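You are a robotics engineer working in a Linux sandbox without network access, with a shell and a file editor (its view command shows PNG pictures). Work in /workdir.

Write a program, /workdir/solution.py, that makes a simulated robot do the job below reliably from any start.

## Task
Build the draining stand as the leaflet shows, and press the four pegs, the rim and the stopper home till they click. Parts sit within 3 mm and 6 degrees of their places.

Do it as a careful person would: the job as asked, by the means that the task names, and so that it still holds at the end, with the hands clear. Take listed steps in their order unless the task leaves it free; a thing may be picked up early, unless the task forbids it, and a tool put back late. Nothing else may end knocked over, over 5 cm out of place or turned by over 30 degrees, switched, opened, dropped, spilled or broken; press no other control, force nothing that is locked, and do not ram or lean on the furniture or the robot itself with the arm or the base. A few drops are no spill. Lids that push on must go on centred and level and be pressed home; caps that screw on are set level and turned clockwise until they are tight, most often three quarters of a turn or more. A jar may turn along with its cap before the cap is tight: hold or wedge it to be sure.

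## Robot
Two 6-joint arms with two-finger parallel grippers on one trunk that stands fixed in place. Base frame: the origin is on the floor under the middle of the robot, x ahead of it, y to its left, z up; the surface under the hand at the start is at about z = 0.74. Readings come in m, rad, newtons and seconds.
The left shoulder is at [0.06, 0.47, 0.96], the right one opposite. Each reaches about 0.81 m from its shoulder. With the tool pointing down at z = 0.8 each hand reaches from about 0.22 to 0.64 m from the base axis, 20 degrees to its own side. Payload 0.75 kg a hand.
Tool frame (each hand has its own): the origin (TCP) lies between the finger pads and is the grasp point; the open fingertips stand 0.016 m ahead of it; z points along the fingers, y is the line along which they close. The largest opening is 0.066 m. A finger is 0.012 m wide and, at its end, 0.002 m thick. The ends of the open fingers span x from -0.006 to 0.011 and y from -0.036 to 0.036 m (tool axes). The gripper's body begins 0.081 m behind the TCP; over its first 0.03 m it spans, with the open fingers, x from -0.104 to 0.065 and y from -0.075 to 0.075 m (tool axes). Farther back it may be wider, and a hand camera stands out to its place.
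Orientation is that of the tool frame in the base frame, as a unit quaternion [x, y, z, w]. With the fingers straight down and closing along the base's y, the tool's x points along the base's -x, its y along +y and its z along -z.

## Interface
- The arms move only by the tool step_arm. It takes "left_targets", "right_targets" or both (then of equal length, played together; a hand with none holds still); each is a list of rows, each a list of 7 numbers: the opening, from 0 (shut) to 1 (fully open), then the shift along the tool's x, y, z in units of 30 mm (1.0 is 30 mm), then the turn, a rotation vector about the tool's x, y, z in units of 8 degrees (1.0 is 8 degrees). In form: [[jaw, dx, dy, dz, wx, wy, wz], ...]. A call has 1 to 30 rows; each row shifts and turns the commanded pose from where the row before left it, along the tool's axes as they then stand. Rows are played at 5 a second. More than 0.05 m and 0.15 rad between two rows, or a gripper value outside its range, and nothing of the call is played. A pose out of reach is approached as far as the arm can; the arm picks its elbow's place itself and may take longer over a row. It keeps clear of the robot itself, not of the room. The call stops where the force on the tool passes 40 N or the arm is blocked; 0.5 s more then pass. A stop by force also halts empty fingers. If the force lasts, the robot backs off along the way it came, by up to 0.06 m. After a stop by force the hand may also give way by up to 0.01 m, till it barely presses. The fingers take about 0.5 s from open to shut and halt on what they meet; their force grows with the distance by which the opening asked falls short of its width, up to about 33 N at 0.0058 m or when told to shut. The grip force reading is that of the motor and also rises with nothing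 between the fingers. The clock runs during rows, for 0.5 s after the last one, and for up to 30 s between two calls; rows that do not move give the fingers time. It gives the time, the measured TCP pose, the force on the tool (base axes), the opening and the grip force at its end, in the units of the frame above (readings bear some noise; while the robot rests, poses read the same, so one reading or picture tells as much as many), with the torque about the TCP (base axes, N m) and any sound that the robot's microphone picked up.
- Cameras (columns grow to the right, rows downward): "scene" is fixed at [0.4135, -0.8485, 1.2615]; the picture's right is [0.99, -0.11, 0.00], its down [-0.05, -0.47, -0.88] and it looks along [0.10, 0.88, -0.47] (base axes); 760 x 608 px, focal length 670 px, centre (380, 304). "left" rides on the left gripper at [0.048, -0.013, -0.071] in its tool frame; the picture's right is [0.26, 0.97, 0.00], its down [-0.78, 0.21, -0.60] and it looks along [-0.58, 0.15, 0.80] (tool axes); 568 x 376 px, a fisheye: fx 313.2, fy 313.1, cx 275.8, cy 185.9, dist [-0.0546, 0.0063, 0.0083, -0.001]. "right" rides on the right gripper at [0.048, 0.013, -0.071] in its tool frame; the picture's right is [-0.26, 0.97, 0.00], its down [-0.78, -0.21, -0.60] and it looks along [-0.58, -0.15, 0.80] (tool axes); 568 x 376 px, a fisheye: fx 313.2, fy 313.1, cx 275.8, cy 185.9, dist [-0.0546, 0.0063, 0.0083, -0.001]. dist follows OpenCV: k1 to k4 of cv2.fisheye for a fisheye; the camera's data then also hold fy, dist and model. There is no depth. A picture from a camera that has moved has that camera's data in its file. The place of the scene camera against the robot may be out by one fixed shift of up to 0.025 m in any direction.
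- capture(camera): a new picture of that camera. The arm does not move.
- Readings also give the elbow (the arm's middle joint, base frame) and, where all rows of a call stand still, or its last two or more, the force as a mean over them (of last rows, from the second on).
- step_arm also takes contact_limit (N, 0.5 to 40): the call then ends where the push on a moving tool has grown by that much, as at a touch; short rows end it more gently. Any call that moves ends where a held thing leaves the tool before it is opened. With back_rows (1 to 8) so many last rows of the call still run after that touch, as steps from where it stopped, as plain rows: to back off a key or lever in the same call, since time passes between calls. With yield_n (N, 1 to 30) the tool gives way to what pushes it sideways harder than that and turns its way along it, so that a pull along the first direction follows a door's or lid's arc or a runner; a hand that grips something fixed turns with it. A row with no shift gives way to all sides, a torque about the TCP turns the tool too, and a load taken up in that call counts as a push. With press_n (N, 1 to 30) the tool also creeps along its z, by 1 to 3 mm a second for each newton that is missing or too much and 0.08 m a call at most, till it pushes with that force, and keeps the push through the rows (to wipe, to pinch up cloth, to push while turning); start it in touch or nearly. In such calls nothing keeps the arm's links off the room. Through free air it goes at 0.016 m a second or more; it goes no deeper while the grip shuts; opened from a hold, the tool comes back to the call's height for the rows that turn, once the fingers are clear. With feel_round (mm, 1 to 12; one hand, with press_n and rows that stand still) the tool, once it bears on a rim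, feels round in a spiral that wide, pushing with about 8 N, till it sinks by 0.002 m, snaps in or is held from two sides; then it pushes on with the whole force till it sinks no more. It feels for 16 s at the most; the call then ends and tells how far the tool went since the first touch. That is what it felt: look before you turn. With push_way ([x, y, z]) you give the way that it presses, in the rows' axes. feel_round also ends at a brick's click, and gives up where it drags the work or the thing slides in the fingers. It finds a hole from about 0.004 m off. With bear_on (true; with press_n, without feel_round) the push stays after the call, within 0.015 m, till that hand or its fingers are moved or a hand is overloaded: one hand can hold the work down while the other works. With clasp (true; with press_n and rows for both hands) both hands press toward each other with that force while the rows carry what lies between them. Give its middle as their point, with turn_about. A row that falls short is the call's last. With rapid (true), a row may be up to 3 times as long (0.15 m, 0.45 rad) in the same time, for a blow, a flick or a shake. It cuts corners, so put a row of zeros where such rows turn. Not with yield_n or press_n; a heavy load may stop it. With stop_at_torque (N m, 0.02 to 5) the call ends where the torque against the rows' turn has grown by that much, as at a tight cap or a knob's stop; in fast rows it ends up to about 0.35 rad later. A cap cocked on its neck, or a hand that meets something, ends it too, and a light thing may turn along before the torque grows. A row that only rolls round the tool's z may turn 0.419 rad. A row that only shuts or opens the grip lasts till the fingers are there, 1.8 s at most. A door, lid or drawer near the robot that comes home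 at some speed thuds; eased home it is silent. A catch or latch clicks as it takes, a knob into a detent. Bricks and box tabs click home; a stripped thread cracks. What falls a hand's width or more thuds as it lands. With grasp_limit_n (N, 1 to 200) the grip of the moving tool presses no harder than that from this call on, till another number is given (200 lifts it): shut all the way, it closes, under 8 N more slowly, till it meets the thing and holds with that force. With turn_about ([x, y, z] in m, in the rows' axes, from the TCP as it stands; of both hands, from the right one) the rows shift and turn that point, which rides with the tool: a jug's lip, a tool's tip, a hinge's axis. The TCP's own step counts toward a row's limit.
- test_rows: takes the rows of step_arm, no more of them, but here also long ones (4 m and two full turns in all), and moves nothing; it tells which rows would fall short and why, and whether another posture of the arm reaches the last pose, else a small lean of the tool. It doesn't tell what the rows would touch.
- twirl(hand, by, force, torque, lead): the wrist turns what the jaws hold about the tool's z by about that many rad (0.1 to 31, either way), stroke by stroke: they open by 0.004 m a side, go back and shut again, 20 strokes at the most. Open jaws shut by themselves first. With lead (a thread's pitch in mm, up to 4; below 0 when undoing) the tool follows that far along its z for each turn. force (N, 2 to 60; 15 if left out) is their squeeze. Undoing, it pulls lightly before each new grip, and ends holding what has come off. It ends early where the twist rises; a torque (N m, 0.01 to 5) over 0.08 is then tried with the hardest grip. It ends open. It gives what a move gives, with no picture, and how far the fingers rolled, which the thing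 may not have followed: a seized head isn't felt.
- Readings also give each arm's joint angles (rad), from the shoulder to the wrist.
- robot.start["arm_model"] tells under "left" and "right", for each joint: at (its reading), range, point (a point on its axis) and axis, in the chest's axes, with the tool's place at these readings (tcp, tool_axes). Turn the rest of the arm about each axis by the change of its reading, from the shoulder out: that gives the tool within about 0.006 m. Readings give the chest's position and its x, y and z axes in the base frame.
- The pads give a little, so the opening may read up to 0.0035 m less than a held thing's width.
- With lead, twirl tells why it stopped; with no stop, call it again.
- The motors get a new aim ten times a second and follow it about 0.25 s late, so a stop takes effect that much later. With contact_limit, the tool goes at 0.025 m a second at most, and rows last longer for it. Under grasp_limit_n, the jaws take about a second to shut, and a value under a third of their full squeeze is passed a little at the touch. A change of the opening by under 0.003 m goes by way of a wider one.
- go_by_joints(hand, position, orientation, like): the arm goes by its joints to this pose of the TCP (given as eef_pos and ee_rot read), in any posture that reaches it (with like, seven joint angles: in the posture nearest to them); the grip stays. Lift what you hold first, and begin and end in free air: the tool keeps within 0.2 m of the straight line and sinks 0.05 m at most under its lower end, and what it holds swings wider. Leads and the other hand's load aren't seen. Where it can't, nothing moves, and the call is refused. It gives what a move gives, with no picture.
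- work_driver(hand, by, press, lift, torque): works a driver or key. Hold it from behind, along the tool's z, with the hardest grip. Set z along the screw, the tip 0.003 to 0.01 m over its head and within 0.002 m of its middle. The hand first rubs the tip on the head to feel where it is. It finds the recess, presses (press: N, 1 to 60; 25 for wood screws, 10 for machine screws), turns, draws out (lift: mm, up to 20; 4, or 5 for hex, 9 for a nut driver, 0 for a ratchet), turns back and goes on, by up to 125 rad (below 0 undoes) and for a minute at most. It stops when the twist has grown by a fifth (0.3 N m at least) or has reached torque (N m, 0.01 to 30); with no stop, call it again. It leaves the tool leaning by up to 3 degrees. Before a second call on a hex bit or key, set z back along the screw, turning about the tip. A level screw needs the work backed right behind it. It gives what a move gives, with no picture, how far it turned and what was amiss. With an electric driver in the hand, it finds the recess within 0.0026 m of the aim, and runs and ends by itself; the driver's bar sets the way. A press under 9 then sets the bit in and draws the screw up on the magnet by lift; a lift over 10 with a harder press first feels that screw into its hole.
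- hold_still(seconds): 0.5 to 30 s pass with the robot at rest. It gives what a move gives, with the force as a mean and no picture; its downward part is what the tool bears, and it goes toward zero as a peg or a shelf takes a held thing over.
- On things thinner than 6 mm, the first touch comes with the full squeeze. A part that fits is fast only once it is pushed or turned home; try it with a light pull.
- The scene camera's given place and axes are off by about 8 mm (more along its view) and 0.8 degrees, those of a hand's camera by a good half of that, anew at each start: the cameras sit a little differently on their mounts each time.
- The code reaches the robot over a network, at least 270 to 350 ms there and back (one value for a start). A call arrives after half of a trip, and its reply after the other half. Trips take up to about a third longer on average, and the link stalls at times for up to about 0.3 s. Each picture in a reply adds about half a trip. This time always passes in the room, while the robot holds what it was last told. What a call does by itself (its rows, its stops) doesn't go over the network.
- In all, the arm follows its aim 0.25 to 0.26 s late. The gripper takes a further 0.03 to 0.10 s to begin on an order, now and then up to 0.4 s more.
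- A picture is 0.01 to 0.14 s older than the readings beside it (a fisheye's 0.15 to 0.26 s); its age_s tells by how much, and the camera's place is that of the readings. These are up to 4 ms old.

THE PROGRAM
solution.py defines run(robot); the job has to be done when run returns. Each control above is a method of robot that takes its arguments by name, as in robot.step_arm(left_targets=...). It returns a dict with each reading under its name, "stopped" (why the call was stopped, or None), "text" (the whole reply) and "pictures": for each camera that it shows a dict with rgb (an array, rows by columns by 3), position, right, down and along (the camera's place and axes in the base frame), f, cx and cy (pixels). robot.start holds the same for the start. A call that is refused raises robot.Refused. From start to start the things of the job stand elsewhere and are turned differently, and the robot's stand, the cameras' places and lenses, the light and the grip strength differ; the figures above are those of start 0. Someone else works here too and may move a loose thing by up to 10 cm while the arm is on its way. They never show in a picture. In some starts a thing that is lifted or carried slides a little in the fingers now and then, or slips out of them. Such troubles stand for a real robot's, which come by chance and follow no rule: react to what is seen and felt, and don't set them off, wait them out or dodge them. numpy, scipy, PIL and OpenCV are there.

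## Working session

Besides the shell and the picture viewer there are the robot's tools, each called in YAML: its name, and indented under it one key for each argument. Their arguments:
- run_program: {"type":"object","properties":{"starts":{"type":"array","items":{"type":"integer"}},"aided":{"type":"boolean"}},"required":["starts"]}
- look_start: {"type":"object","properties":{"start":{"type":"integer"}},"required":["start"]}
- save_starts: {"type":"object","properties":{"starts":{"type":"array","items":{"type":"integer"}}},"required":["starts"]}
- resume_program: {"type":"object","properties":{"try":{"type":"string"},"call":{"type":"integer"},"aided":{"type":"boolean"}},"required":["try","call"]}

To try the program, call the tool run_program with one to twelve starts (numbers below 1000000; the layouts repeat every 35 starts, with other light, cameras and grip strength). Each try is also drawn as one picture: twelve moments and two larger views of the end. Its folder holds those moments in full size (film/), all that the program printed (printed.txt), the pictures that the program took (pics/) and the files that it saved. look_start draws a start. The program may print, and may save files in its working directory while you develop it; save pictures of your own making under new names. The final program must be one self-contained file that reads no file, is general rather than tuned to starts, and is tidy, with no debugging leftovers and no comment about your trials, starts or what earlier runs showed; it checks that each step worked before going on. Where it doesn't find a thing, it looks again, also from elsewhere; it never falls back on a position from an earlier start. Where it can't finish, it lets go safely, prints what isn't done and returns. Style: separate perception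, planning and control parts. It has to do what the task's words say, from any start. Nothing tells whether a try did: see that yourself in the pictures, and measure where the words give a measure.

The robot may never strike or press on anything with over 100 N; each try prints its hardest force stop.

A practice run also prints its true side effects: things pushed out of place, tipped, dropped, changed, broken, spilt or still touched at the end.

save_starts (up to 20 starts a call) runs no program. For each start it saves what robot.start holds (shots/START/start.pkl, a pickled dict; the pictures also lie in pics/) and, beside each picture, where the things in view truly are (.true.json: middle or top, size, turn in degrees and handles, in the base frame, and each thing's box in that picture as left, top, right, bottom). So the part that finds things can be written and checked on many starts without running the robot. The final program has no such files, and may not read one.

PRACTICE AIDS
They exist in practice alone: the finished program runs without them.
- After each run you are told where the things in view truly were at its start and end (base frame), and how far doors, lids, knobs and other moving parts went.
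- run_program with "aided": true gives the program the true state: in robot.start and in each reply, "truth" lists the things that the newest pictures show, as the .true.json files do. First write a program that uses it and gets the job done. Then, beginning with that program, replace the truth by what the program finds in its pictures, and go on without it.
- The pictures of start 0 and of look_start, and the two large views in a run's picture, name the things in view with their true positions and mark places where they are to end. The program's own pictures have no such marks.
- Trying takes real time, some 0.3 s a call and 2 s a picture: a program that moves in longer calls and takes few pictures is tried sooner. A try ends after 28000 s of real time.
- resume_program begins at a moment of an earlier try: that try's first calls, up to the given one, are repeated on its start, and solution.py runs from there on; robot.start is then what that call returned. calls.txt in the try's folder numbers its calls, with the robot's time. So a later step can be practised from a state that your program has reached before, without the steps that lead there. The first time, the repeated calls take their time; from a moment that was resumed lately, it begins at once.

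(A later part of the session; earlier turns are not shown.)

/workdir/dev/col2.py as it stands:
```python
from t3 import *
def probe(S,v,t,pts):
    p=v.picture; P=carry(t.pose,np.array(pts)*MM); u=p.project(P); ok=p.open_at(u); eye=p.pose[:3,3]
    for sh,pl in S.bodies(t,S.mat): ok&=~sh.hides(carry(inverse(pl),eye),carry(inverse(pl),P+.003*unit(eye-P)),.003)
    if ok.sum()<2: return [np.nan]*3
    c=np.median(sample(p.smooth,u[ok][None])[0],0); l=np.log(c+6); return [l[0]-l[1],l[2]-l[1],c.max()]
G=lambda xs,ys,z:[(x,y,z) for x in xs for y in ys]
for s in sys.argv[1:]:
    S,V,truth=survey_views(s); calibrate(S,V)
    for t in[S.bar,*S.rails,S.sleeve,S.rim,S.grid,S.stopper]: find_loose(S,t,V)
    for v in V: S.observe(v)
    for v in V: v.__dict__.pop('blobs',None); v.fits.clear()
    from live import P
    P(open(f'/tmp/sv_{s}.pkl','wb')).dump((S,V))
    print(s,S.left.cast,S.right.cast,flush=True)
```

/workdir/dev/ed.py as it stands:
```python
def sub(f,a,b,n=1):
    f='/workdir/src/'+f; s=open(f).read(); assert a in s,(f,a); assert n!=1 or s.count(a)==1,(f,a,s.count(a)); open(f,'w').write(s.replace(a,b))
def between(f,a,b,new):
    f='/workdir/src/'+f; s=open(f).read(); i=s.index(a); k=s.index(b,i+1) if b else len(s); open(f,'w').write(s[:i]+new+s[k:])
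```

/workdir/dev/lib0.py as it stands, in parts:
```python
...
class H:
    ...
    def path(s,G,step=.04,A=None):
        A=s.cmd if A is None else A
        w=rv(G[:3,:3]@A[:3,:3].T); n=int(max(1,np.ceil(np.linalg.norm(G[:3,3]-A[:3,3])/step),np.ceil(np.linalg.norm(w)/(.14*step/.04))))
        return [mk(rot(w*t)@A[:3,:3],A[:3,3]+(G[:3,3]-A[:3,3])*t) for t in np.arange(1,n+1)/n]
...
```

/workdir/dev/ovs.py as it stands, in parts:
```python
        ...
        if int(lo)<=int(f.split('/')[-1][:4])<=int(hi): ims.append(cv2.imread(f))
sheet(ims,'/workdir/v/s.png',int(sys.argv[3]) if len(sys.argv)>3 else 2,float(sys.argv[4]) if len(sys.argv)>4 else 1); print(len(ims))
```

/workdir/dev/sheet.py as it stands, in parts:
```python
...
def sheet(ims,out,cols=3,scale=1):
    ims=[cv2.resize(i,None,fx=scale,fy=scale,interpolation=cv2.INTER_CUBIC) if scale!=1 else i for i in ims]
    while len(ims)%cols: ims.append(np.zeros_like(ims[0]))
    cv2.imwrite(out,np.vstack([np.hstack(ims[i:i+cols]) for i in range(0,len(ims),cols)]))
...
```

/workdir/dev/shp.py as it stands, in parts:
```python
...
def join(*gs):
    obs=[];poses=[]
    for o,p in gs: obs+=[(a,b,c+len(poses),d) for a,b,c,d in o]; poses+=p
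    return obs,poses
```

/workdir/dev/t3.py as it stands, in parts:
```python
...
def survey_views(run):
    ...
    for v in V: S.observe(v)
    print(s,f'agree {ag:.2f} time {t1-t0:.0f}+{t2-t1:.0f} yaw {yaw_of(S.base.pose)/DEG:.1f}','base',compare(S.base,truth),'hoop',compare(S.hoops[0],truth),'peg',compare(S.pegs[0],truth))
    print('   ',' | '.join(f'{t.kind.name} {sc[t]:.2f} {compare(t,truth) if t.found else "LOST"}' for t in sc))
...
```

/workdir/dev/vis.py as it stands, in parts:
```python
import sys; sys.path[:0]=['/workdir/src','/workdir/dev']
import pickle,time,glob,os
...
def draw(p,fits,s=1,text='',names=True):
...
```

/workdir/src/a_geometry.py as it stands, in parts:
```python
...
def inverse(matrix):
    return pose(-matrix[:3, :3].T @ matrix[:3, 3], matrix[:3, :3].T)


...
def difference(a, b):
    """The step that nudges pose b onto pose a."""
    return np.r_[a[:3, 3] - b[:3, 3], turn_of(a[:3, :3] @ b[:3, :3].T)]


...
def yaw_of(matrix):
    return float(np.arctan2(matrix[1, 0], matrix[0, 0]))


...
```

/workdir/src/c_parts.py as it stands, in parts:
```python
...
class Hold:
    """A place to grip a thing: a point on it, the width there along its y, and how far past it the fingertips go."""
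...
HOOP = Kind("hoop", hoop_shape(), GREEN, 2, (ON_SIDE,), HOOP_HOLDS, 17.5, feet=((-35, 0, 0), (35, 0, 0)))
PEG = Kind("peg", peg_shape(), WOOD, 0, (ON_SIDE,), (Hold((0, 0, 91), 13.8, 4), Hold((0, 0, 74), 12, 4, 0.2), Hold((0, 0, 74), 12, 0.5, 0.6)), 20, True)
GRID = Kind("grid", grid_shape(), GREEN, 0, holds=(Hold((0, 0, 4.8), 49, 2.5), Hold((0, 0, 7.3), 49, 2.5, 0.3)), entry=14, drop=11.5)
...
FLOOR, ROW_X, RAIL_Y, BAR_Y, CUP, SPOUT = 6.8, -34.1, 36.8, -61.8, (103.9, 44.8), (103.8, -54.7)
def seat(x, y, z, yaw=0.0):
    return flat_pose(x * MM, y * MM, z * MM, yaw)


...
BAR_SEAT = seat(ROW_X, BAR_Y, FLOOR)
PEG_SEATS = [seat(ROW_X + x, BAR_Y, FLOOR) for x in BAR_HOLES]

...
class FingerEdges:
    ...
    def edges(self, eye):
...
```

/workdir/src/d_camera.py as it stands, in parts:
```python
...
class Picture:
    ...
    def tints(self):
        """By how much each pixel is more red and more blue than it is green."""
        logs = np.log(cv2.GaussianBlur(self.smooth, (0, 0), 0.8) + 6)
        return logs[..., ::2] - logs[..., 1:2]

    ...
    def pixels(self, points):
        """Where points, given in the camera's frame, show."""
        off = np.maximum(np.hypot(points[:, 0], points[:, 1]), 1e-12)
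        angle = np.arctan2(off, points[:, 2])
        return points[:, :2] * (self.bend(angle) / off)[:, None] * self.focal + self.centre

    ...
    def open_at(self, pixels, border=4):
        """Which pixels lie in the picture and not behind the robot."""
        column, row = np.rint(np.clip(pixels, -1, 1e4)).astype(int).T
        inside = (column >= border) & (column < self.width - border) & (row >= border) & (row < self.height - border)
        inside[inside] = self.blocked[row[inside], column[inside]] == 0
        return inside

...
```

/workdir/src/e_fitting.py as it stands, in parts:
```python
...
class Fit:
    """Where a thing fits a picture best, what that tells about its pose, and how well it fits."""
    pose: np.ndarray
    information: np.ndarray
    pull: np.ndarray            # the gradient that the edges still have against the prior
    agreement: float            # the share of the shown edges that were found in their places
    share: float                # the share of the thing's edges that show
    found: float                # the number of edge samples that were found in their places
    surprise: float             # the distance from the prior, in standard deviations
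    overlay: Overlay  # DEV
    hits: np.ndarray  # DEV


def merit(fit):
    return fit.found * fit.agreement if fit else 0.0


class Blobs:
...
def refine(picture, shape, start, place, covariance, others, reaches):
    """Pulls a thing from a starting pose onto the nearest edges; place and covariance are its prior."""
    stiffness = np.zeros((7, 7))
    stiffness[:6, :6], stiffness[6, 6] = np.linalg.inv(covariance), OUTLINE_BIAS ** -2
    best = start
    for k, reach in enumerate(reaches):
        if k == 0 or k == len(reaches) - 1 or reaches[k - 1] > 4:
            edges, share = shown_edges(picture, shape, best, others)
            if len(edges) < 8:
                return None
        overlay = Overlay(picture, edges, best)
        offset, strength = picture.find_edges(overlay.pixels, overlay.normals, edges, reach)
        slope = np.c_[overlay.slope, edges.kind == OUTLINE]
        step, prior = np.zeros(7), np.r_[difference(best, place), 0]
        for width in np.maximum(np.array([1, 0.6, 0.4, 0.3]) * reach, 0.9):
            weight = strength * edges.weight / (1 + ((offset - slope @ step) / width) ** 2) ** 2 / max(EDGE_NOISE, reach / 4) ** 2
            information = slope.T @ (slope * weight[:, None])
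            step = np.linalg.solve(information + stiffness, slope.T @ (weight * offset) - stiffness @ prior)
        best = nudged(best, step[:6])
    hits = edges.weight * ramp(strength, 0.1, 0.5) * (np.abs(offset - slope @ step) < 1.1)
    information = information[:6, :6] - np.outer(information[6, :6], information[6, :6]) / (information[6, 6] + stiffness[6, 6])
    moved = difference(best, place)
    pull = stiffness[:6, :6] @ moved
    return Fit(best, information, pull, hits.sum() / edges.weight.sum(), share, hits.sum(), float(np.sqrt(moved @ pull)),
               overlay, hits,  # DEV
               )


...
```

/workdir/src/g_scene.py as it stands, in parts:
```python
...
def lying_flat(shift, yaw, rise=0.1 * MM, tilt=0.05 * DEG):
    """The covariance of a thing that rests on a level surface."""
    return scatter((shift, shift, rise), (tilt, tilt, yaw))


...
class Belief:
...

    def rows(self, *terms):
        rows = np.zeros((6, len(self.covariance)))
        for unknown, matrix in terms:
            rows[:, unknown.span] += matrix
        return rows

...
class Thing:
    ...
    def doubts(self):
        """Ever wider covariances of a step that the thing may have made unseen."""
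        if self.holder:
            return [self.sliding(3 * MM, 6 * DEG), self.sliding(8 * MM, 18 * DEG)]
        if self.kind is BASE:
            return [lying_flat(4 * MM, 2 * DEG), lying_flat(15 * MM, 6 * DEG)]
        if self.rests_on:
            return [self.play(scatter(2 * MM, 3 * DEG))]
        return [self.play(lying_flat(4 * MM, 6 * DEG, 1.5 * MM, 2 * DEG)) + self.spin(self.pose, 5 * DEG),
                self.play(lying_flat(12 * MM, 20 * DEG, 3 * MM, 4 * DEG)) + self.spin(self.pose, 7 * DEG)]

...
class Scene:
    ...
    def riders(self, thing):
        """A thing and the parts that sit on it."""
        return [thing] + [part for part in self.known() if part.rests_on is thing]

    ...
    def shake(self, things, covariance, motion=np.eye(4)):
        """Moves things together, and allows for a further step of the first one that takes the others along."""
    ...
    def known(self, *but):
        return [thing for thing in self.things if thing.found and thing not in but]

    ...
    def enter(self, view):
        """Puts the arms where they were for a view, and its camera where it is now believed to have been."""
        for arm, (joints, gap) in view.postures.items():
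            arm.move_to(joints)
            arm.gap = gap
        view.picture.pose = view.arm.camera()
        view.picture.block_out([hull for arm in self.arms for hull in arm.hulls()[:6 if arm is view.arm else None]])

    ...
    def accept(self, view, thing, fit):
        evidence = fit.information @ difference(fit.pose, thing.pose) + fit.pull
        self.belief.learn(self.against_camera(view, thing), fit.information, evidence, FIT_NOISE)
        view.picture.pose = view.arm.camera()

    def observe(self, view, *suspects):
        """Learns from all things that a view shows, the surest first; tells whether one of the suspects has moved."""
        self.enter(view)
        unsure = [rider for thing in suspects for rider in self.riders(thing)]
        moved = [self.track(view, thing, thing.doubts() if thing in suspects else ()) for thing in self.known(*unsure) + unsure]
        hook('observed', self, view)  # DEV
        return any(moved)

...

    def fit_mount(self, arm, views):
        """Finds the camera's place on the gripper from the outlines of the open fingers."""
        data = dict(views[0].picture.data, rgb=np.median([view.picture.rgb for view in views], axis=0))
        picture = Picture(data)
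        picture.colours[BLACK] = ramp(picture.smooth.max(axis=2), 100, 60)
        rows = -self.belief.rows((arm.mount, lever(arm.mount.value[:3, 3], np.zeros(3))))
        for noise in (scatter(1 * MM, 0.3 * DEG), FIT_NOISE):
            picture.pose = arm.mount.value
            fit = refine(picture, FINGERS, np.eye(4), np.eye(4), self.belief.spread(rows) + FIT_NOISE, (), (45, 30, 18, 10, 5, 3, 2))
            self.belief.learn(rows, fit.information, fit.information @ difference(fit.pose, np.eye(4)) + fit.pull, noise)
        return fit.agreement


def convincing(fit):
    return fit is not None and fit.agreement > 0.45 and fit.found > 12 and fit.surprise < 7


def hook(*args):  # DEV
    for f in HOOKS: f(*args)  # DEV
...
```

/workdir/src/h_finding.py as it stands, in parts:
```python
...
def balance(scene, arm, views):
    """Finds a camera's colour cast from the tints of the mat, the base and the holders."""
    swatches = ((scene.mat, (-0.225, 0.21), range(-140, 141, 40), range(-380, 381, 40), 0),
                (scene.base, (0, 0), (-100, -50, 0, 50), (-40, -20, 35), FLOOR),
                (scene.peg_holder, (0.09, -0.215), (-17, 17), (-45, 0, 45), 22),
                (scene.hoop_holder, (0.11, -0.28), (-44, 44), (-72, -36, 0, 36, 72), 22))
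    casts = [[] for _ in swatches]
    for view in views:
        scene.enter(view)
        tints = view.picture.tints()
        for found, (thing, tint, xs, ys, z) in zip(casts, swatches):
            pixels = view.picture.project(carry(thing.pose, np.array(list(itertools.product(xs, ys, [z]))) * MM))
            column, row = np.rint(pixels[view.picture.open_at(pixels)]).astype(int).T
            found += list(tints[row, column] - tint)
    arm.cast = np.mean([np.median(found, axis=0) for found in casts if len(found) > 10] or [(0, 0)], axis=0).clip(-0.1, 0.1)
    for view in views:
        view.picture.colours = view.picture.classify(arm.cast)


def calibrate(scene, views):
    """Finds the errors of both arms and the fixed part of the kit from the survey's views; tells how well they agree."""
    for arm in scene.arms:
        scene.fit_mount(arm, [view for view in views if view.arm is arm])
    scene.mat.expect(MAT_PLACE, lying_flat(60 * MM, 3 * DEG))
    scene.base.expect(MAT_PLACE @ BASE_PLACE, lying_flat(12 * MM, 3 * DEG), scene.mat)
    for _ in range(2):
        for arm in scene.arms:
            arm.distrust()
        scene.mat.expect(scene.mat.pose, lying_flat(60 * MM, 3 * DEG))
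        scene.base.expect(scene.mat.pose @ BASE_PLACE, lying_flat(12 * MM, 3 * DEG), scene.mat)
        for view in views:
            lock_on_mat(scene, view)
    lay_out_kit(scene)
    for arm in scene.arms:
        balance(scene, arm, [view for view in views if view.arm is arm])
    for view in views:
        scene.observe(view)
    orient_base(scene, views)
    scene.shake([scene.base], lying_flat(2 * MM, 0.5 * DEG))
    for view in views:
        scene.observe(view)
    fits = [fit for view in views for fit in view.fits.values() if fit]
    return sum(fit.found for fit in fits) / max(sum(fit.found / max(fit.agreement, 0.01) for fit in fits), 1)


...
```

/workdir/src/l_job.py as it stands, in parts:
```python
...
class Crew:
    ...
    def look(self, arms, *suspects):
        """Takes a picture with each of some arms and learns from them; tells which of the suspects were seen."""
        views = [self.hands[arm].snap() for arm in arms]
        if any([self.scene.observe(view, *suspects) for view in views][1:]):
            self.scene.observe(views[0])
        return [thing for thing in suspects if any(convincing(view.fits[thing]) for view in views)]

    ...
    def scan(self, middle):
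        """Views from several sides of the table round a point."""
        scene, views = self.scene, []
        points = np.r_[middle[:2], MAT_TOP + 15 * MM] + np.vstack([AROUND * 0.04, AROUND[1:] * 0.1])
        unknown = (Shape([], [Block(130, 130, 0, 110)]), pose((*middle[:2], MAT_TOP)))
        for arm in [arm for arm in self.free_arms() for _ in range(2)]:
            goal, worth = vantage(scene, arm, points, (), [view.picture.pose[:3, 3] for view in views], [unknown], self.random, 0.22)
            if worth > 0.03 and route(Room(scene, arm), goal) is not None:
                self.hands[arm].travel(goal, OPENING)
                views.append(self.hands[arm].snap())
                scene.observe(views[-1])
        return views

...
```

```bash
cd /workdir; cp -r src old/src_012; cd dev; cat > /tmp/e1.py <<'E'
import sys; sys.path[:0]=['/workdir/dev']
from ed import *
# colour cast
sub('h_finding.py',"""            column, row = np.rint(pixels[view.picture.open_at(pixels)]).astype(int).T
            found += list(tints[row, column] - tint)
    arm.cast = np.mean([np.median(found, axis=0) for found in casts if len(found) > 10] or [(0, 0)], axis=0).clip(-0.1, 0.1)
""","""            column, row = np.rint(pixels[view.picture.open_at(pixels)]).astype(int).T
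            found += list((tints[row, column] - tint)[view.picture.colours[thing.kind.colour][row, column] > 0.5])
    arm.cast = np.mean([np.median(found, axis=0) for found in casts if len(found) > 10] or [(0, 0)], axis=0)
""")
sub('h_finding.py',"scene.observe(view)","scene.observe([view])",0)
# peg seat
sub('c_parts.py',"PEG_SEATS = [seat(ROW_X + x, BAR_Y, FLOOR) for","PEG_SEATS = [seat(ROW_X + x, BAR_Y, FLOOR + 3.9) for")
sub('c_parts.py',"Hold((0, 0, 74), 12, 0.5, 0.6)), 20, True)","Hold((0, 0, 74), 12, 0.5, 0.6)), 16, True)")
# belief states
sub('g_scene.py',"""    def rows(self, *terms):
        rows = np.zeros((6, len(self.covariance)))""","""    def state(self):
        return self.covariance.copy(), [unknown.value for unknown in self.unknowns]

    def restore(self, state):
        self.covariance = state[0].copy()
        for unknown, value in zip(self.unknowns, state[1]):
            unknown.value = value

    def rows(self, *terms):
        rows = np.zeros((6, len(self.covariance)))""")
sub('g_scene.py',"return [lying_flat(4 * MM, 2 * DEG), lying_flat(15 * MM, 6 * DEG)]","return [lying_flat(4 * MM, 2 * DEG), lying_flat(14 * MM, 4 * DEG), lying_flat(40 * MM, 2 * DEG)]")
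between('g_scene.py',"    def observe(self, view, *suspects):","    def fit_mount(",'''    def learn_from(self, views, things):
        for view, thing in itertools.product(views, things):
            fit = view.fits[thing] = self.fit(view, thing)
            if convincing(fit):
                self.accept(view, thing, fit)

    def observe(self, views, *suspects):
        """Learns from all that the views of one moment show, the surest things first; the suspects may have moved."""
        for view in views:
            self.enter(view)
        self.learn_from(views, self.known(*(rider for thing in suspects for rider in self.riders(thing))))
        for thing in suspects:
            self.track(views, thing)
            self.learn_from(views, self.riders(thing))
        for view in views: hook('observed', self, view)  # DEV

    def support(self, views, thing):
        """How many edge samples of a thing and its riders some views bear out, and what share of those on show."""
        return tally([self.fit(view, rider) for view in views for rider in self.riders(thing)])

    def track(self, views, thing):
        """Tries whether a thing has moved by one of ever wider doubts, and keeps what all the views bear out best."""
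        before = chosen = self.belief.state()
        found, agreement = self.support(views, thing)
        was, old = (found, agreement), thing.pose  # DEV
        for doubt, view in itertools.product(thing.doubts(), views):
            if found > 12 and agreement > 0.85:
                break
            self.belief.restore(before)
            fit = self.fit(view, thing, doubt)
            if convincing(fit):
                self.shake(self.riders(thing), doubt)
                self.accept(view, thing, fit)
                more, better = self.support(views, thing)
                if more * better > 1.2 * found * agreement + 2:
                    chosen, found, agreement = self.belief.state(), more, better
        self.belief.restore(chosen)
        if chosen is not before: hook('say', f'   MOVED {thing.kind.name} {difference(thing.pose, old) * np.repeat([1e3, 1 / DEG], 3)} {was[0]:.0f} {was[1]:.2f} -> {found:.0f} {agreement:.2f}')  # DEV
        hook('tracked', self, thing, found, agreement)  # DEV

''')
sub('g_scene.py','''def hook(*args):  # DEV''','''def tally(fits):
    """The number of edge samples that some fits found in their places, and their share of all on show."""
    found, shown = (sum(getattr(fit, name) for fit in fits if fit) for name in ("found", "shown"))
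    return found, found / max(shown, 1)


def hook(*args):  # DEV''')
sub('e_fitting.py','''    agreement: float            # the share of the shown edges that were found in their places
    share: float                # the share of the thing's edges that show
    found: float                # the number of edge samples that were found in their places
    surprise: float             # the distance from the prior, in standard deviations
    overlay: Overlay  # DEV
    hits: np.ndarray  # DEV
''','''    share: float                # the share of the thing's edges that show
    shown: float                # the number of edge samples that show
    found: float                # the number of those that were found in their places
    surprise: float             # the distance from the prior, in standard deviations
    overlay: Overlay  # DEV
    hits: np.ndarray  # DEV

    @property
    def agreement(self):
        return self.found / self.shown
''')
sub('e_fitting.py','''    return Fit(best, information, pull, hits.sum() / edges.weight.sum(), share, hits.sum(), float(np.sqrt(moved @ pull)),
               overlay, hits,  # DEV
               )
''','''    return Fit(best, information, pull, share, edges.weight.sum(), hits.sum(), float(np.sqrt(moved @ pull)), overlay, hits)  # DEV
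    return Fit(best, information, pull, share, edges.weight.sum(), hits.sum(), float(np.sqrt(moved @ pull)))
''')
sub('h_finding.py','''    fits = [fit for view in views for fit in view.fits.values() if fit]
    return sum(fit.found for fit in fits) / max(sum(fit.found / max(fit.agreement, 0.01) for fit in fits), 1)
''','''    return tally([fit for view in views for fit in view.fits.values()])[1]
''')
sub('l_job.py',"""        if any([self.scene.observe(view, *suspects) for view in views][1:]):
            self.scene.observe(views[0])
""","""        self.scene.observe(views, *suspects)
""")
sub('l_job.py',"scene.observe(views[-1])","scene.observe(views[-1:])")
sub('l_job.py',"scene.observe(view)","scene.observe([view])",0)
E
python /tmp/e1.py; sed -i 's/S.observe(v)/S.observe([v])/' t3.py col2.py; rm /tmp/sv_*.pkl
R=$(cd ../runs; ls -d 009* 012*); A=$(echo "$R" | awk 'NR%2==0'); B=$(echo "$R" | awk 'NR%2==1')
export OMP_NUM_THREADS=1 OPENBLAS_NUM_THREADS=1
python t3.py $A > /tmp/a.txt 2>&1 & python t3.py $B > /tmp/b.txt 2>&1; wait; cat /tmp/a.txt /tmp/b.txt | cut -c1-330
```

```text
009_start15 agree 0.77 time 8+13 yaw -89.9 base [ 1 -1  0] T0/0 hoop [ 1 -1 -2] T0/0 peg [ 2 -1 -1] T0/0
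    peg bar 0.76 [ 2 -2  0] T1/0 | rail 0.91 [ 1 -2  0] T1/0 | rail 0.88 [ 0 -2  0] T0/0 | sleeve 0.82 [ 2 -1  0] T0/0 | rim 0.80 at [ 453.87 -280.29  759.58] T0 | grid 0.87 [ 2 -2 -1] T0/0 | stopper 0.90 at [ 596.27 -308.98  751.74] T90
009_start20 agree 0.78 time 8+17 yaw -90.5 base [ 2 -7 -1] T0/0 hoop [ 4 -7 -2] T1/0 peg [ 0 -7  0] T0/0
    peg bar 0.80 [ 2 -5  0] T0/0 | rail 0.93 [ 4 -5 -1] T1/0 | rail 0.85 [ 6 -6 -1] T0/0 | sleeve 0.83 [ 1 -6  0] T0/0 | rim 0.76 at [ 406.35 -296.89  759.4 ] T0 | grid 0.70 [ 1 -4 -1] T31/31 | stopper 0.85 at [ 509.14 -209.75  761.8 ] T0
009_start24 agree 0.76 time 8+12 yaw -88.6 base [-3 10  0] T0/0 hoop [-7 11 -2] T0/0 peg [ 3 11  0] T0/0
    peg bar 0.75 [-2  6 -1] T0/0 | rail 0.83 [-10   6  -1] T1/0 | rail 0.78 [-12  12  -1] T0/0 | sleeve 0.74 [10  9  1] T89/90 | rim 0.77 at [ 470.12 -300.22  759.6 ] T0 | grid 0.79 [ 8 16 -1] T1/0 | stopper 0.82 at [ 329.37 -105.67  761.77] T0
009_start29 agree 0.74 time 8+14 yaw 94.3 base [  4 -12  -1] T0/0 hoop [ 10 -12  -2] T0/0 peg [ -2 -13  -1] T0/0
    peg bar 0.72 [ 4 -7  0] T0/0 | rail 0.81 [14 -8  0] T1/0 | rail 0.54 [ 17 -15  -1] T0/0 | sleeve 0.84 [ -5 -10   0] T0/0 | rim 0.87 at [ 330.63 -352.04  759.5 ] T0 | grid 0.82 [ -8 -11  -1] T19/19 | stopper 0.85 at [ 360.77 -122.13  762.06] T0
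009_start34 agree 0.74 time 8+14 yaw -89.8 base [2 4 0] T0/0 hoop [ 2  5 -2] T0/0 peg [4 5 0] T1/0
    peg bar 0.82 [ 3  4 -1] T1/0 | rail 0.94 [ 1  4 -1] T0/0 | rail 0.79 [ 2  4 -1] T1/0 | sleeve 0.67 [5 4 0] T90/90 | rim 0.82 at [ 462.32 -269.52  759.65] T0 | grid 0.72 [ 5  5 -1] T0/0 | stopper 0.94 at [ 393.05 -216.69  761.9 ] T0
009_start7 agree 0.76 time 8+16 yaw -90.0 base [-1  0  0] T0/0 hoop [-1  0 -2] T0/0 peg [-1  0 -1] T0/0
    peg bar 0.75 [0 0 0] T0/0 | rail 0.86 [-1  0  0] T0/0 | rail 0.81 [-1 -1 -1] T26/29 | sleeve 0.81 [ 0  1 -1] T13/13 | rim 0.85 at [ 460.91 -375.2   759.48] T0 | grid 0.83 [0 0 0] T0/0 | stopper 0.95 at [ 711.67 -373.82  751.43] T90
012_start77 agree 0.77 time 8+16 yaw -90.4 base at [573.12  10.49 762.96] T0 hoop at [600.02 200.37 800.18] T1 peg at [ 631.85 -201.11  805.55] T0
    peg bar 0.83 at [386.91 -45.82 761.75] T1 | rail 0.95 at [461.88 298.9  760.8 ] T1 | rail 0.82 at [361.98 189.31 757.01] T26 | sleeve 0.71 at [ 589.13 -421.12  786.77] T14 | rim 0.83 at [ 457.23 -377.73  759.25] T0 | grid 0.81 at [ 431.13 -230.36  755.25] T0 | stopper 0.95 at [ 707.55 -378.4   751.45] T90
012_start99 agree 0.60 time 8+14 yaw 96.7 base at [547.95   3.7  762.04] T0 hoop at [554.25 210.07 801.85] T1 peg at [ 595.18 -190.18  804.93] T0
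    peg bar 0.83 at [376.93  19.59 761.39] T0 | rail 0.76 at [371.6  340.86 761.43] T1 | rail 0.64 at [604.56 461.63 748.23] T0 | sleeve 0.77 at [ 500.99 -314.01  793.25] T0 | rim 0.87 at [ 347.92 -342.04  759.26] T0 | grid 0.82 at [ 522.19 -393.27  748.92] T19 | stopper 0.70 at [ 368.52 -111.03  761.97] T0
009_start0 agree 0.77 time 8+12 yaw -90.3 base [10 -4  0] T0/0 hoop [10 -4 -2] T0/0 peg [ 9 -4 -1] T0/0
    peg bar 0.68 [10 -3  0] T1/0 | rail 0.90 [11 -3  0] T1/0 | rail 0.88 [10 -4 -1] T0/0 | sleeve 0.62 [ 9 -3  0] T90/90 | rim 0.78 at [ 507.58 -242.86  759.53] T0 | grid 0.87 [ 8 -2 -1] T0/0 | stopper 0.87 at [ 446.18 -119.76  762.02] T0
009_start17 agree 0.77 time 8+13 yaw -90.4 base [  0 -10   0] T0/0 hoop [  4 -11  -2] T1/0 peg [ -3 -10   0] T0/0
    peg bar 0.78 [ 1 -8  0] T0/0 | rail 0.92 [ 6 -9  0] T1/0 | rail 0.88 [ 6 -9  0] T1/0 | sleeve 0.73 [-5 -9  0] T0/0 | rim 0.87 at [ 333.08 -335.78  759.86] T0 | grid 0.75 [ -6 -13  -1] T1/0 | stopper 0.88 at [ 404.69 -208.87  762.2 ] T0
009_start21 agree 0.76 time 8+12 yaw -89.9 base [-9  0 -1] T0/0 hoop [-9  0 -2] T1/0 peg [-8  0 -1] T0/0
    peg bar 0.88 [-8  0  0] T0/0 | rail 0.87 [-9  0  0] T1/0 | rail 0.85 [-9  0  0] T1/0 | sleeve 0.72 [-8  1  0] T0/0 | rim 0.78 at [ 361.16 -397.94  755.61] T20 | grid 0.92 [-8  0 -1] T0/0 | stopper 0.95 at [ 320.96 -132.66  761.8 ] T0
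009_start28 agree 0.77 time 8+14 yaw -89.9 base [-13   1   0] T0/0 hoop [-13   2  -2] T0/0 peg [-12   2  -1] T1/0
    peg bar 0.80 [-12   1   0] T1/0 | rail 0.87 [-13   1   0] T1/0 | rail 0.82 [-13   1   0] T28/29 | sleeve 0.76 [-12   2   0] T0/0 | rim 0.78 at [ 581.74 -358.28  748.57] T1 | grid 0.83 [-11   2  -1] T0/0 | stopper 0.89 at [ 517.92 -304.55  761.92] T0
009_start33 agree 0.79 time 7+14 yaw -90.4 base [ 3 -5  0] T0/0 hoop [ 4 -5 -2] T0/0 peg [ 1 -4  0] T0/0
    peg bar 0.73 [ 3 -3  0] T0/0 | rail 0.86 [ 6 -3 -1] T0/0 | rail 0.82 [ 4 -3  0] T0/0 | sleeve 0.66 [-1 -5 -1] T15/14 | rim 0.78 at [ 319.58 -222.3   760.01] T0 | grid 0.90 [ 0 -5 -1] T0/0 | stopper 0.93 at [ 396.66 -228.74  761.93] T0
009_start6 agree 0.77 time 8+14 yaw -90.0 base [ 3 -5 -1] T0/0 hoop [ 4 -4 -2] T0/0 peg [ 2 -5  0] T0/0
    peg bar 0.79 [ 4 -4  0] T0/0 | rail 0.90 [ 5 -4 -1] T0/0 | rail 0.88 [ 4 -4  0] T0/0 | sleeve 0.72 [ 2 -5  0] T0/0 | rim 0.81 at [ 356.27 -165.28  759.69] T0 | grid 0.84 [ 1 -3  0] T0/0 | stopper 0.95 at [279.57 -24.36 762.05] T0
012_start70 agree 0.75 time 7+12 yaw -90.0 base at [534.32  63.05 762.62] T0 hoop at [559.64 253.23 799.94] T1 peg at [ 595.14 -148.67  805.47] T0
    peg bar 0.73 at [339.25   5.2  761.63] T0 | rail 0.92 at [429.83 328.03 760.26] T1 | rail 0.91 at [374.83 328.   760.06] T1 | sleeve 0.46 at [ 508.96 -408.52  768.09] T90 | rim 0.77 at [ 509.26 -241.39  759.65] T0 | grid 0.70 at [ 391.26 -258.32  755.09] T0 | stopper 0.85 at [ 447.07 -118.03  761.89] T0
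012_start78 agree 0.77 time 8+12 yaw -90.7 base at [524.35   9.57 762.53] T0 hoop at [551.98 199.58 799.83] T1 peg at [ 582.26 -202.93  805.6 ] T0
    peg bar 0.79 at [369.74  11.59 761.72] T0 | rail 0.94 at [367.83 276.38 760.41] T1 | rail 0.92 at [422.96 275.67 760.15] T1 | sleeve 0.74 at [ 477.21 -287.33  793.84] T0 | rim 0.78 at [ 468.08 -416.    749.01] T1 | grid 0.72 at [ 393.8  -311.61  755.06] T0 | stopper 0.91 at [ 396.76 -250.27  761.68] T0
```

View /workdir/v/sv012_start99.png

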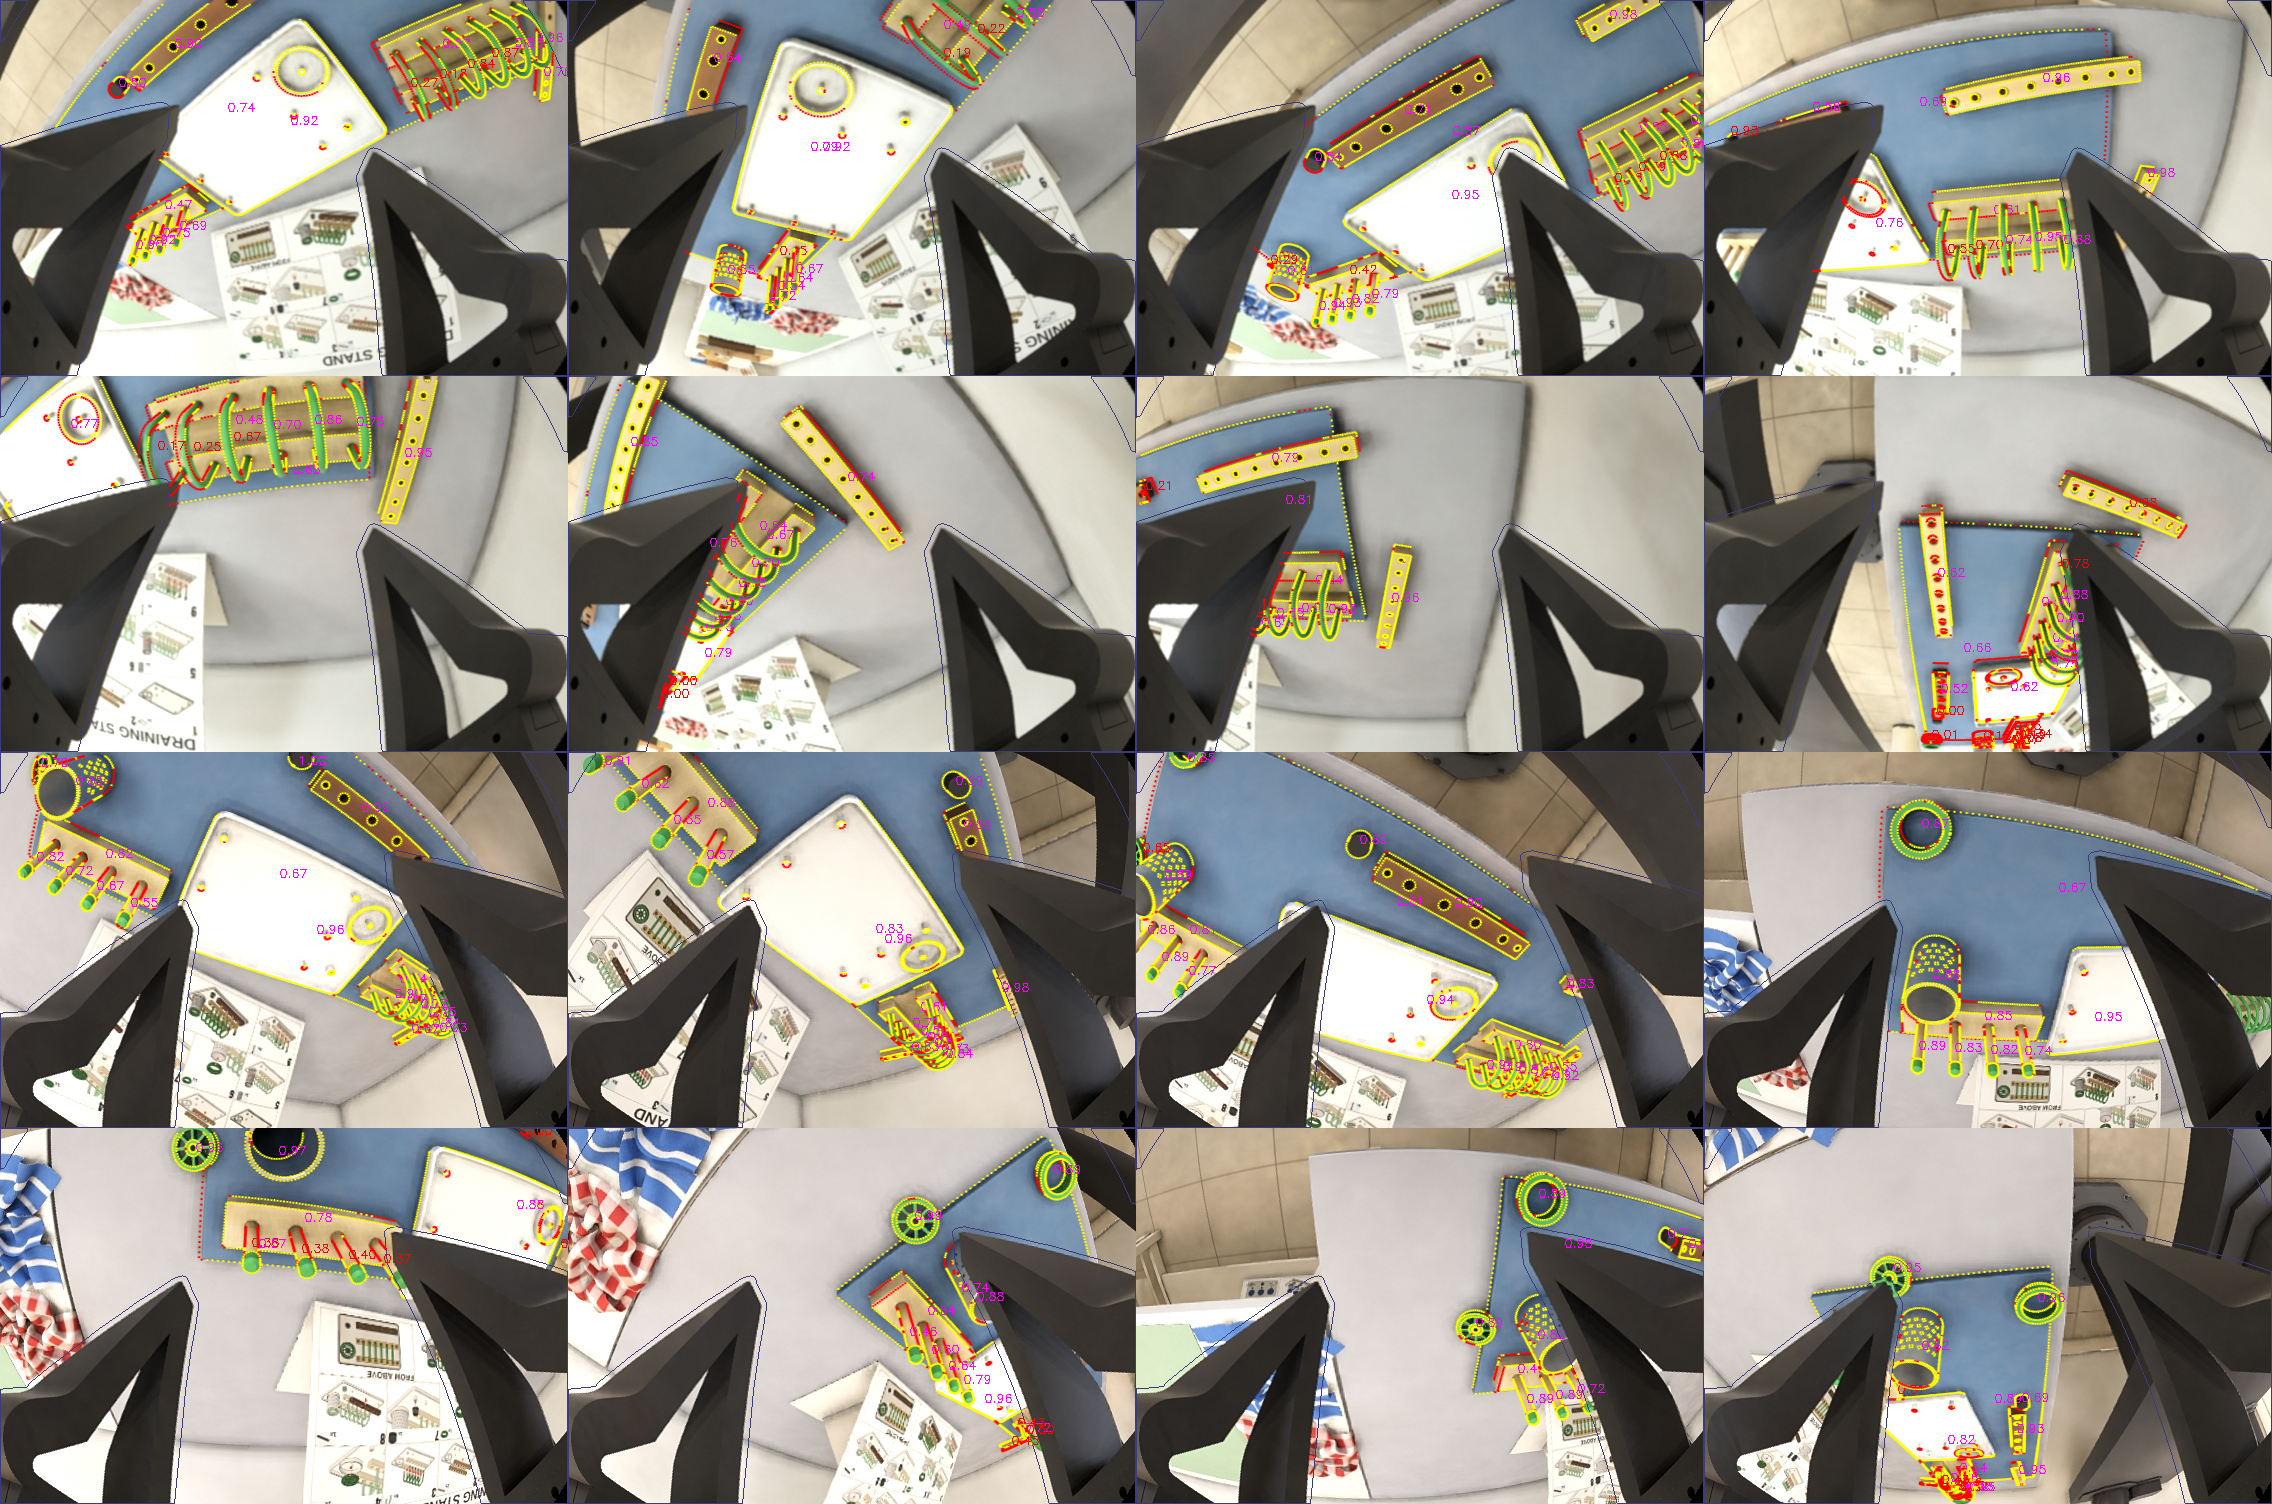

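```bash
cd /workdir/dev; cat > /tmp/x.py <<'E'
import sys; sys.path[:0]=['/workdir/dev']
from t3 import *
S,V,truth=survey_views(sys.argv[1]); ims=[]
def on(n,*a):
    if n=='observed':
        v=a[1]; print(V.index(v),' '.join(f'{t.kind.name[:5]}:{f.agreement:.2f}/{f.surprise:.1f}' for t,f in v.fits.items() if f and f.found>12 and t.kind is not PEG),f'{yaw_of(S.base.pose)/DEG:.1f}',(inverse(S.mat.pose)@S.base.pose)[:2,3]*1e3,(inverse(S.mat.pose)@S.hoop_holder.pose)[:2,3]*1e3)
        if len(ims)<8: ims.append(draw(v.picture,v.fits))
HOOKS[:]=[on]
calibrate(S,V); sheet(ims,'/workdir/v/s.png',3)
E
python /tmp/x.py 012_start99 | cut -c1-220
```

```text
0 base:0.73/2.9 mat:0.72/3.2 hoop :0.46/0.7 peg h:0.36/4.2 -84.3 [61.04 -5.9 ] [ 72.12 277.11]
1 base:0.73/1.8 mat:0.56/2.0 hoop :0.30/1.6 peg h:0.42/1.1 -83.9 [61.05 -6.75] [ 71.62 276.48]
2 base:0.75/2.0 mat:0.40/0.5 hoop :0.52/1.4 peg h:0.44/1.8 hoop:0.11/2.8 hoop:0.09/1.0 -84.7 [61.14 -6.6 ] [ 71.43 276.93]
3 base:0.85/2.0 mat:0.68/1.4 hoop :0.50/4.1 hoop:0.14/1.3 -84.6 [61.17 -8.13] [ 70.9  276.05]
4 base:0.74/1.8 mat:0.62/1.1 hoop :0.32/1.7 -84.5 [61.05 -7.8 ] [ 70.67 276.28]
5 base:0.64/2.8 mat:0.79/3.5 hoop :0.31/1.1 hoop:0.77/1.7 hoop:0.70/1.7 hoop:0.77/1.6 hoop:0.76/3.2 hoop:0.67/2.9 hoop:0.62/2.6 -84.3 [61.13 -4.12] [ 70.54 281.87]
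6 mat:0.79/5.1 hoop :0.63/4.2 hoop:0.62/2.4 hoop:0.57/0.6 hoop:0.93/1.5 hoop:0.88/1.6 -83.7 [61.34 -4.77] [ 70.98 282.36]
7 base:0.56/2.2 mat:0.63/2.3 hoop :0.50/1.4 hoop:0.76/5.1 hoop:0.81/3.1 hoop:0.66/1.8 hoop:0.93/2.9 hoop:0.88/3.0 -83.8 [61.37 -3.66] [ 70.93 281.96]
8 base:0.69/4.1 mat:0.39/2.6 hoop :0.47/2.7 peg h:0.63/2.5 hoop:0.46/7.6 hoop:0.46/6.9 hoop:0.66/4.7 hoop:0.69/1.9 hoop:0.81/0.5 hoop:0.87/0.3 -83.7 [61.54 -5.27] [ 70.92 282.13]
9 base:0.74/2.7 mat:0.78/2.7 hoop :0.43/1.6 peg h:0.90/0.9 hoop:0.65/3.7 hoop:0.56/1.2 hoop:0.63/2.2 hoop:0.53/1.1 hoop:0.57/0.4 hoop:0.87/1.5 -83.6 [61.58 -6.59] [ 71.02 282.04]
10 base:0.94/1.7 mat:0.43/2.1 hoop :0.64/1.5 peg h:0.70/0.7 hoop:0.66/9.4 hoop:0.75/8.9 hoop:0.62/7.1 hoop:0.70/5.8 hoop:0.82/1.9 hoop:0.93/1.6 -83.4 [61.62 -7.43] [ 71.03 282.17]
11 base:0.56/1.6 mat:0.59/2.3 peg h:0.67/1.2 -83.4 [61.57 -7.36] [ 71.11 282.14]
12 base:0.78/1.2 mat:0.51/1.6 peg h:0.78/2.8 -83.4 [61.55 -7.45] [ 71.19 282.11]
13 base:0.77/1.6 mat:0.52/1.9 hoop :0.50/0.2 peg h:0.80/4.3 hoop:0.68/0.5 -83.4 [61.56 -7.5 ] [ 71.25 282.12]
14 mat:0.49/1.2 peg h:0.52/1.1 -83.4 [61.59 -7.55] [ 71.24 282.13]
15 base:0.70/1.5 mat:0.66/1.9 hoop :0.58/1.8 hoop:0.44/0.9 hoop:0.26/0.1 hoop:0.32/0.3 hoop:0.23/0.2 hoop:0.51/0.9 hoop:0.96/0.8 -83.4 [61.56 -7.65] [ 71.1  282.16]
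0 base:0.92/1.2 mat:0.71/1.4 hoop :0.51/0.5 peg h:0.48/0.4 hoop:0.65/7.4 96.6 [61.19 -7.43] [ 71.16 282.15]
1 base:0.92/2.7 mat:0.59/1.4 hoop :0.42/0.5 peg h:0.44/2.1 96.6 [61.36 -8.15] [ 71.16 282.11]
2 base:0.95/2.7 mat:0.48/1.7 hoop :0.56/1.5 peg h:0.42/1.1 hoop:0.20/2.8 hoop:0.75/7.4 96.6 [61.48 -7.97] [ 71.23 282.05]
3 base:0.75/1.2 mat:0.68/2.4 hoop :0.54/1.9 96.5 [61.56 -8.05] [ 71.25 282.06]
4 base:0.78/1.8 mat:0.62/0.6 hoop :0.40/1.8 96.5 [61.51 -8.02] [ 71.23 282.08]
5 base:0.79/2.2 mat:0.77/2.8 hoop :0.66/1.8 hoop:0.78/0.2 hoop:0.75/0.5 hoop:0.81/0.4 hoop:0.78/1.1 hoop:0.71/1.4 hoop:0.65/0.2 96.6 [61.55 -7.52] [ 71.15 282.41]
6 mat:0.77/4.3 hoop :0.64/2.4 hoop:0.66/1.3 hoop:0.63/0.5 hoop:0.93/0.9 hoop:0.89/1.1 96.6 [61.59 -7.77] [ 71.25 282.3 ]
7 base:0.66/1.6 mat:0.65/2.6 hoop :0.49/1.1 hoop:0.76/3.9 hoop:0.81/2.2 hoop:0.65/1.2 hoop:0.93/2.1 hoop:0.88/2.2 96.5 [61.68 -7.25] [ 71.16 282.19]
8 base:0.96/1.9 mat:0.60/0.7 hoop :0.56/0.5 peg h:0.78/0.9 hoop:0.80/6.7 hoop:0.71/3.1 hoop:0.73/0.6 hoop:0.74/1.0 hoop:0.84/0.8 hoop:0.92/0.2 96.4 [61.86 -8.43] [ 71.13 282.3 ]
9 base:0.96/1.0 mat:0.83/1.5 hoop :0.47/1.4 peg h:0.86/1.4 hoop:0.68/1.7 hoop:0.60/0.8 hoop:0.61/1.0 hoop:0.56/0.9 hoop:0.53/0.2 hoop:0.84/0.6 96.5 [61.76 -8.86] [ 71.2  282.25]
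10 base:0.94/1.2 mat:0.61/1.6 hoop :0.68/1.9 peg h:0.66/0.4 hoop:0.79/6.5 hoop:0.86/3.2 hoop:0.86/1.1 hoop:0.79/2.1 hoop:0.87/3.1 hoop:0.95/2.3 96.5 [ 61.85 -10.  ] [ 71.23 282.33]
11 base:0.95/0.4 mat:0.65/1.6 peg h:0.65/0.5 96.4 [ 61.88 -10.  ] [ 71.24 282.33]
12 base:0.88/1.1 mat:0.51/0.8 peg h:0.79/1.5 96.4 [ 61.88 -10.01] [ 71.26 282.32]
13 base:0.97/1.5 mat:0.52/0.6 hoop :0.45/0.2 peg h:0.80/3.0 hoop:0.71/0.1 96.5 [ 61.86 -10.  ] [ 71.29 282.32]
14 mat:0.86/5.9 peg h:0.33/0.7 96.5 [ 61.87 -10.43] [ 71.31 282.22]
15 base:0.82/0.9 mat:0.66/1.0 hoop :0.58/1.5 hoop:0.45/1.2 hoop:0.28/0.2 hoop:0.31/0.3 hoop:0.24/0.2 hoop:0.51/0.8 hoop:0.95/0.7 96.5 [ 61.85 -10.42] [ 71.27 282.23]
```

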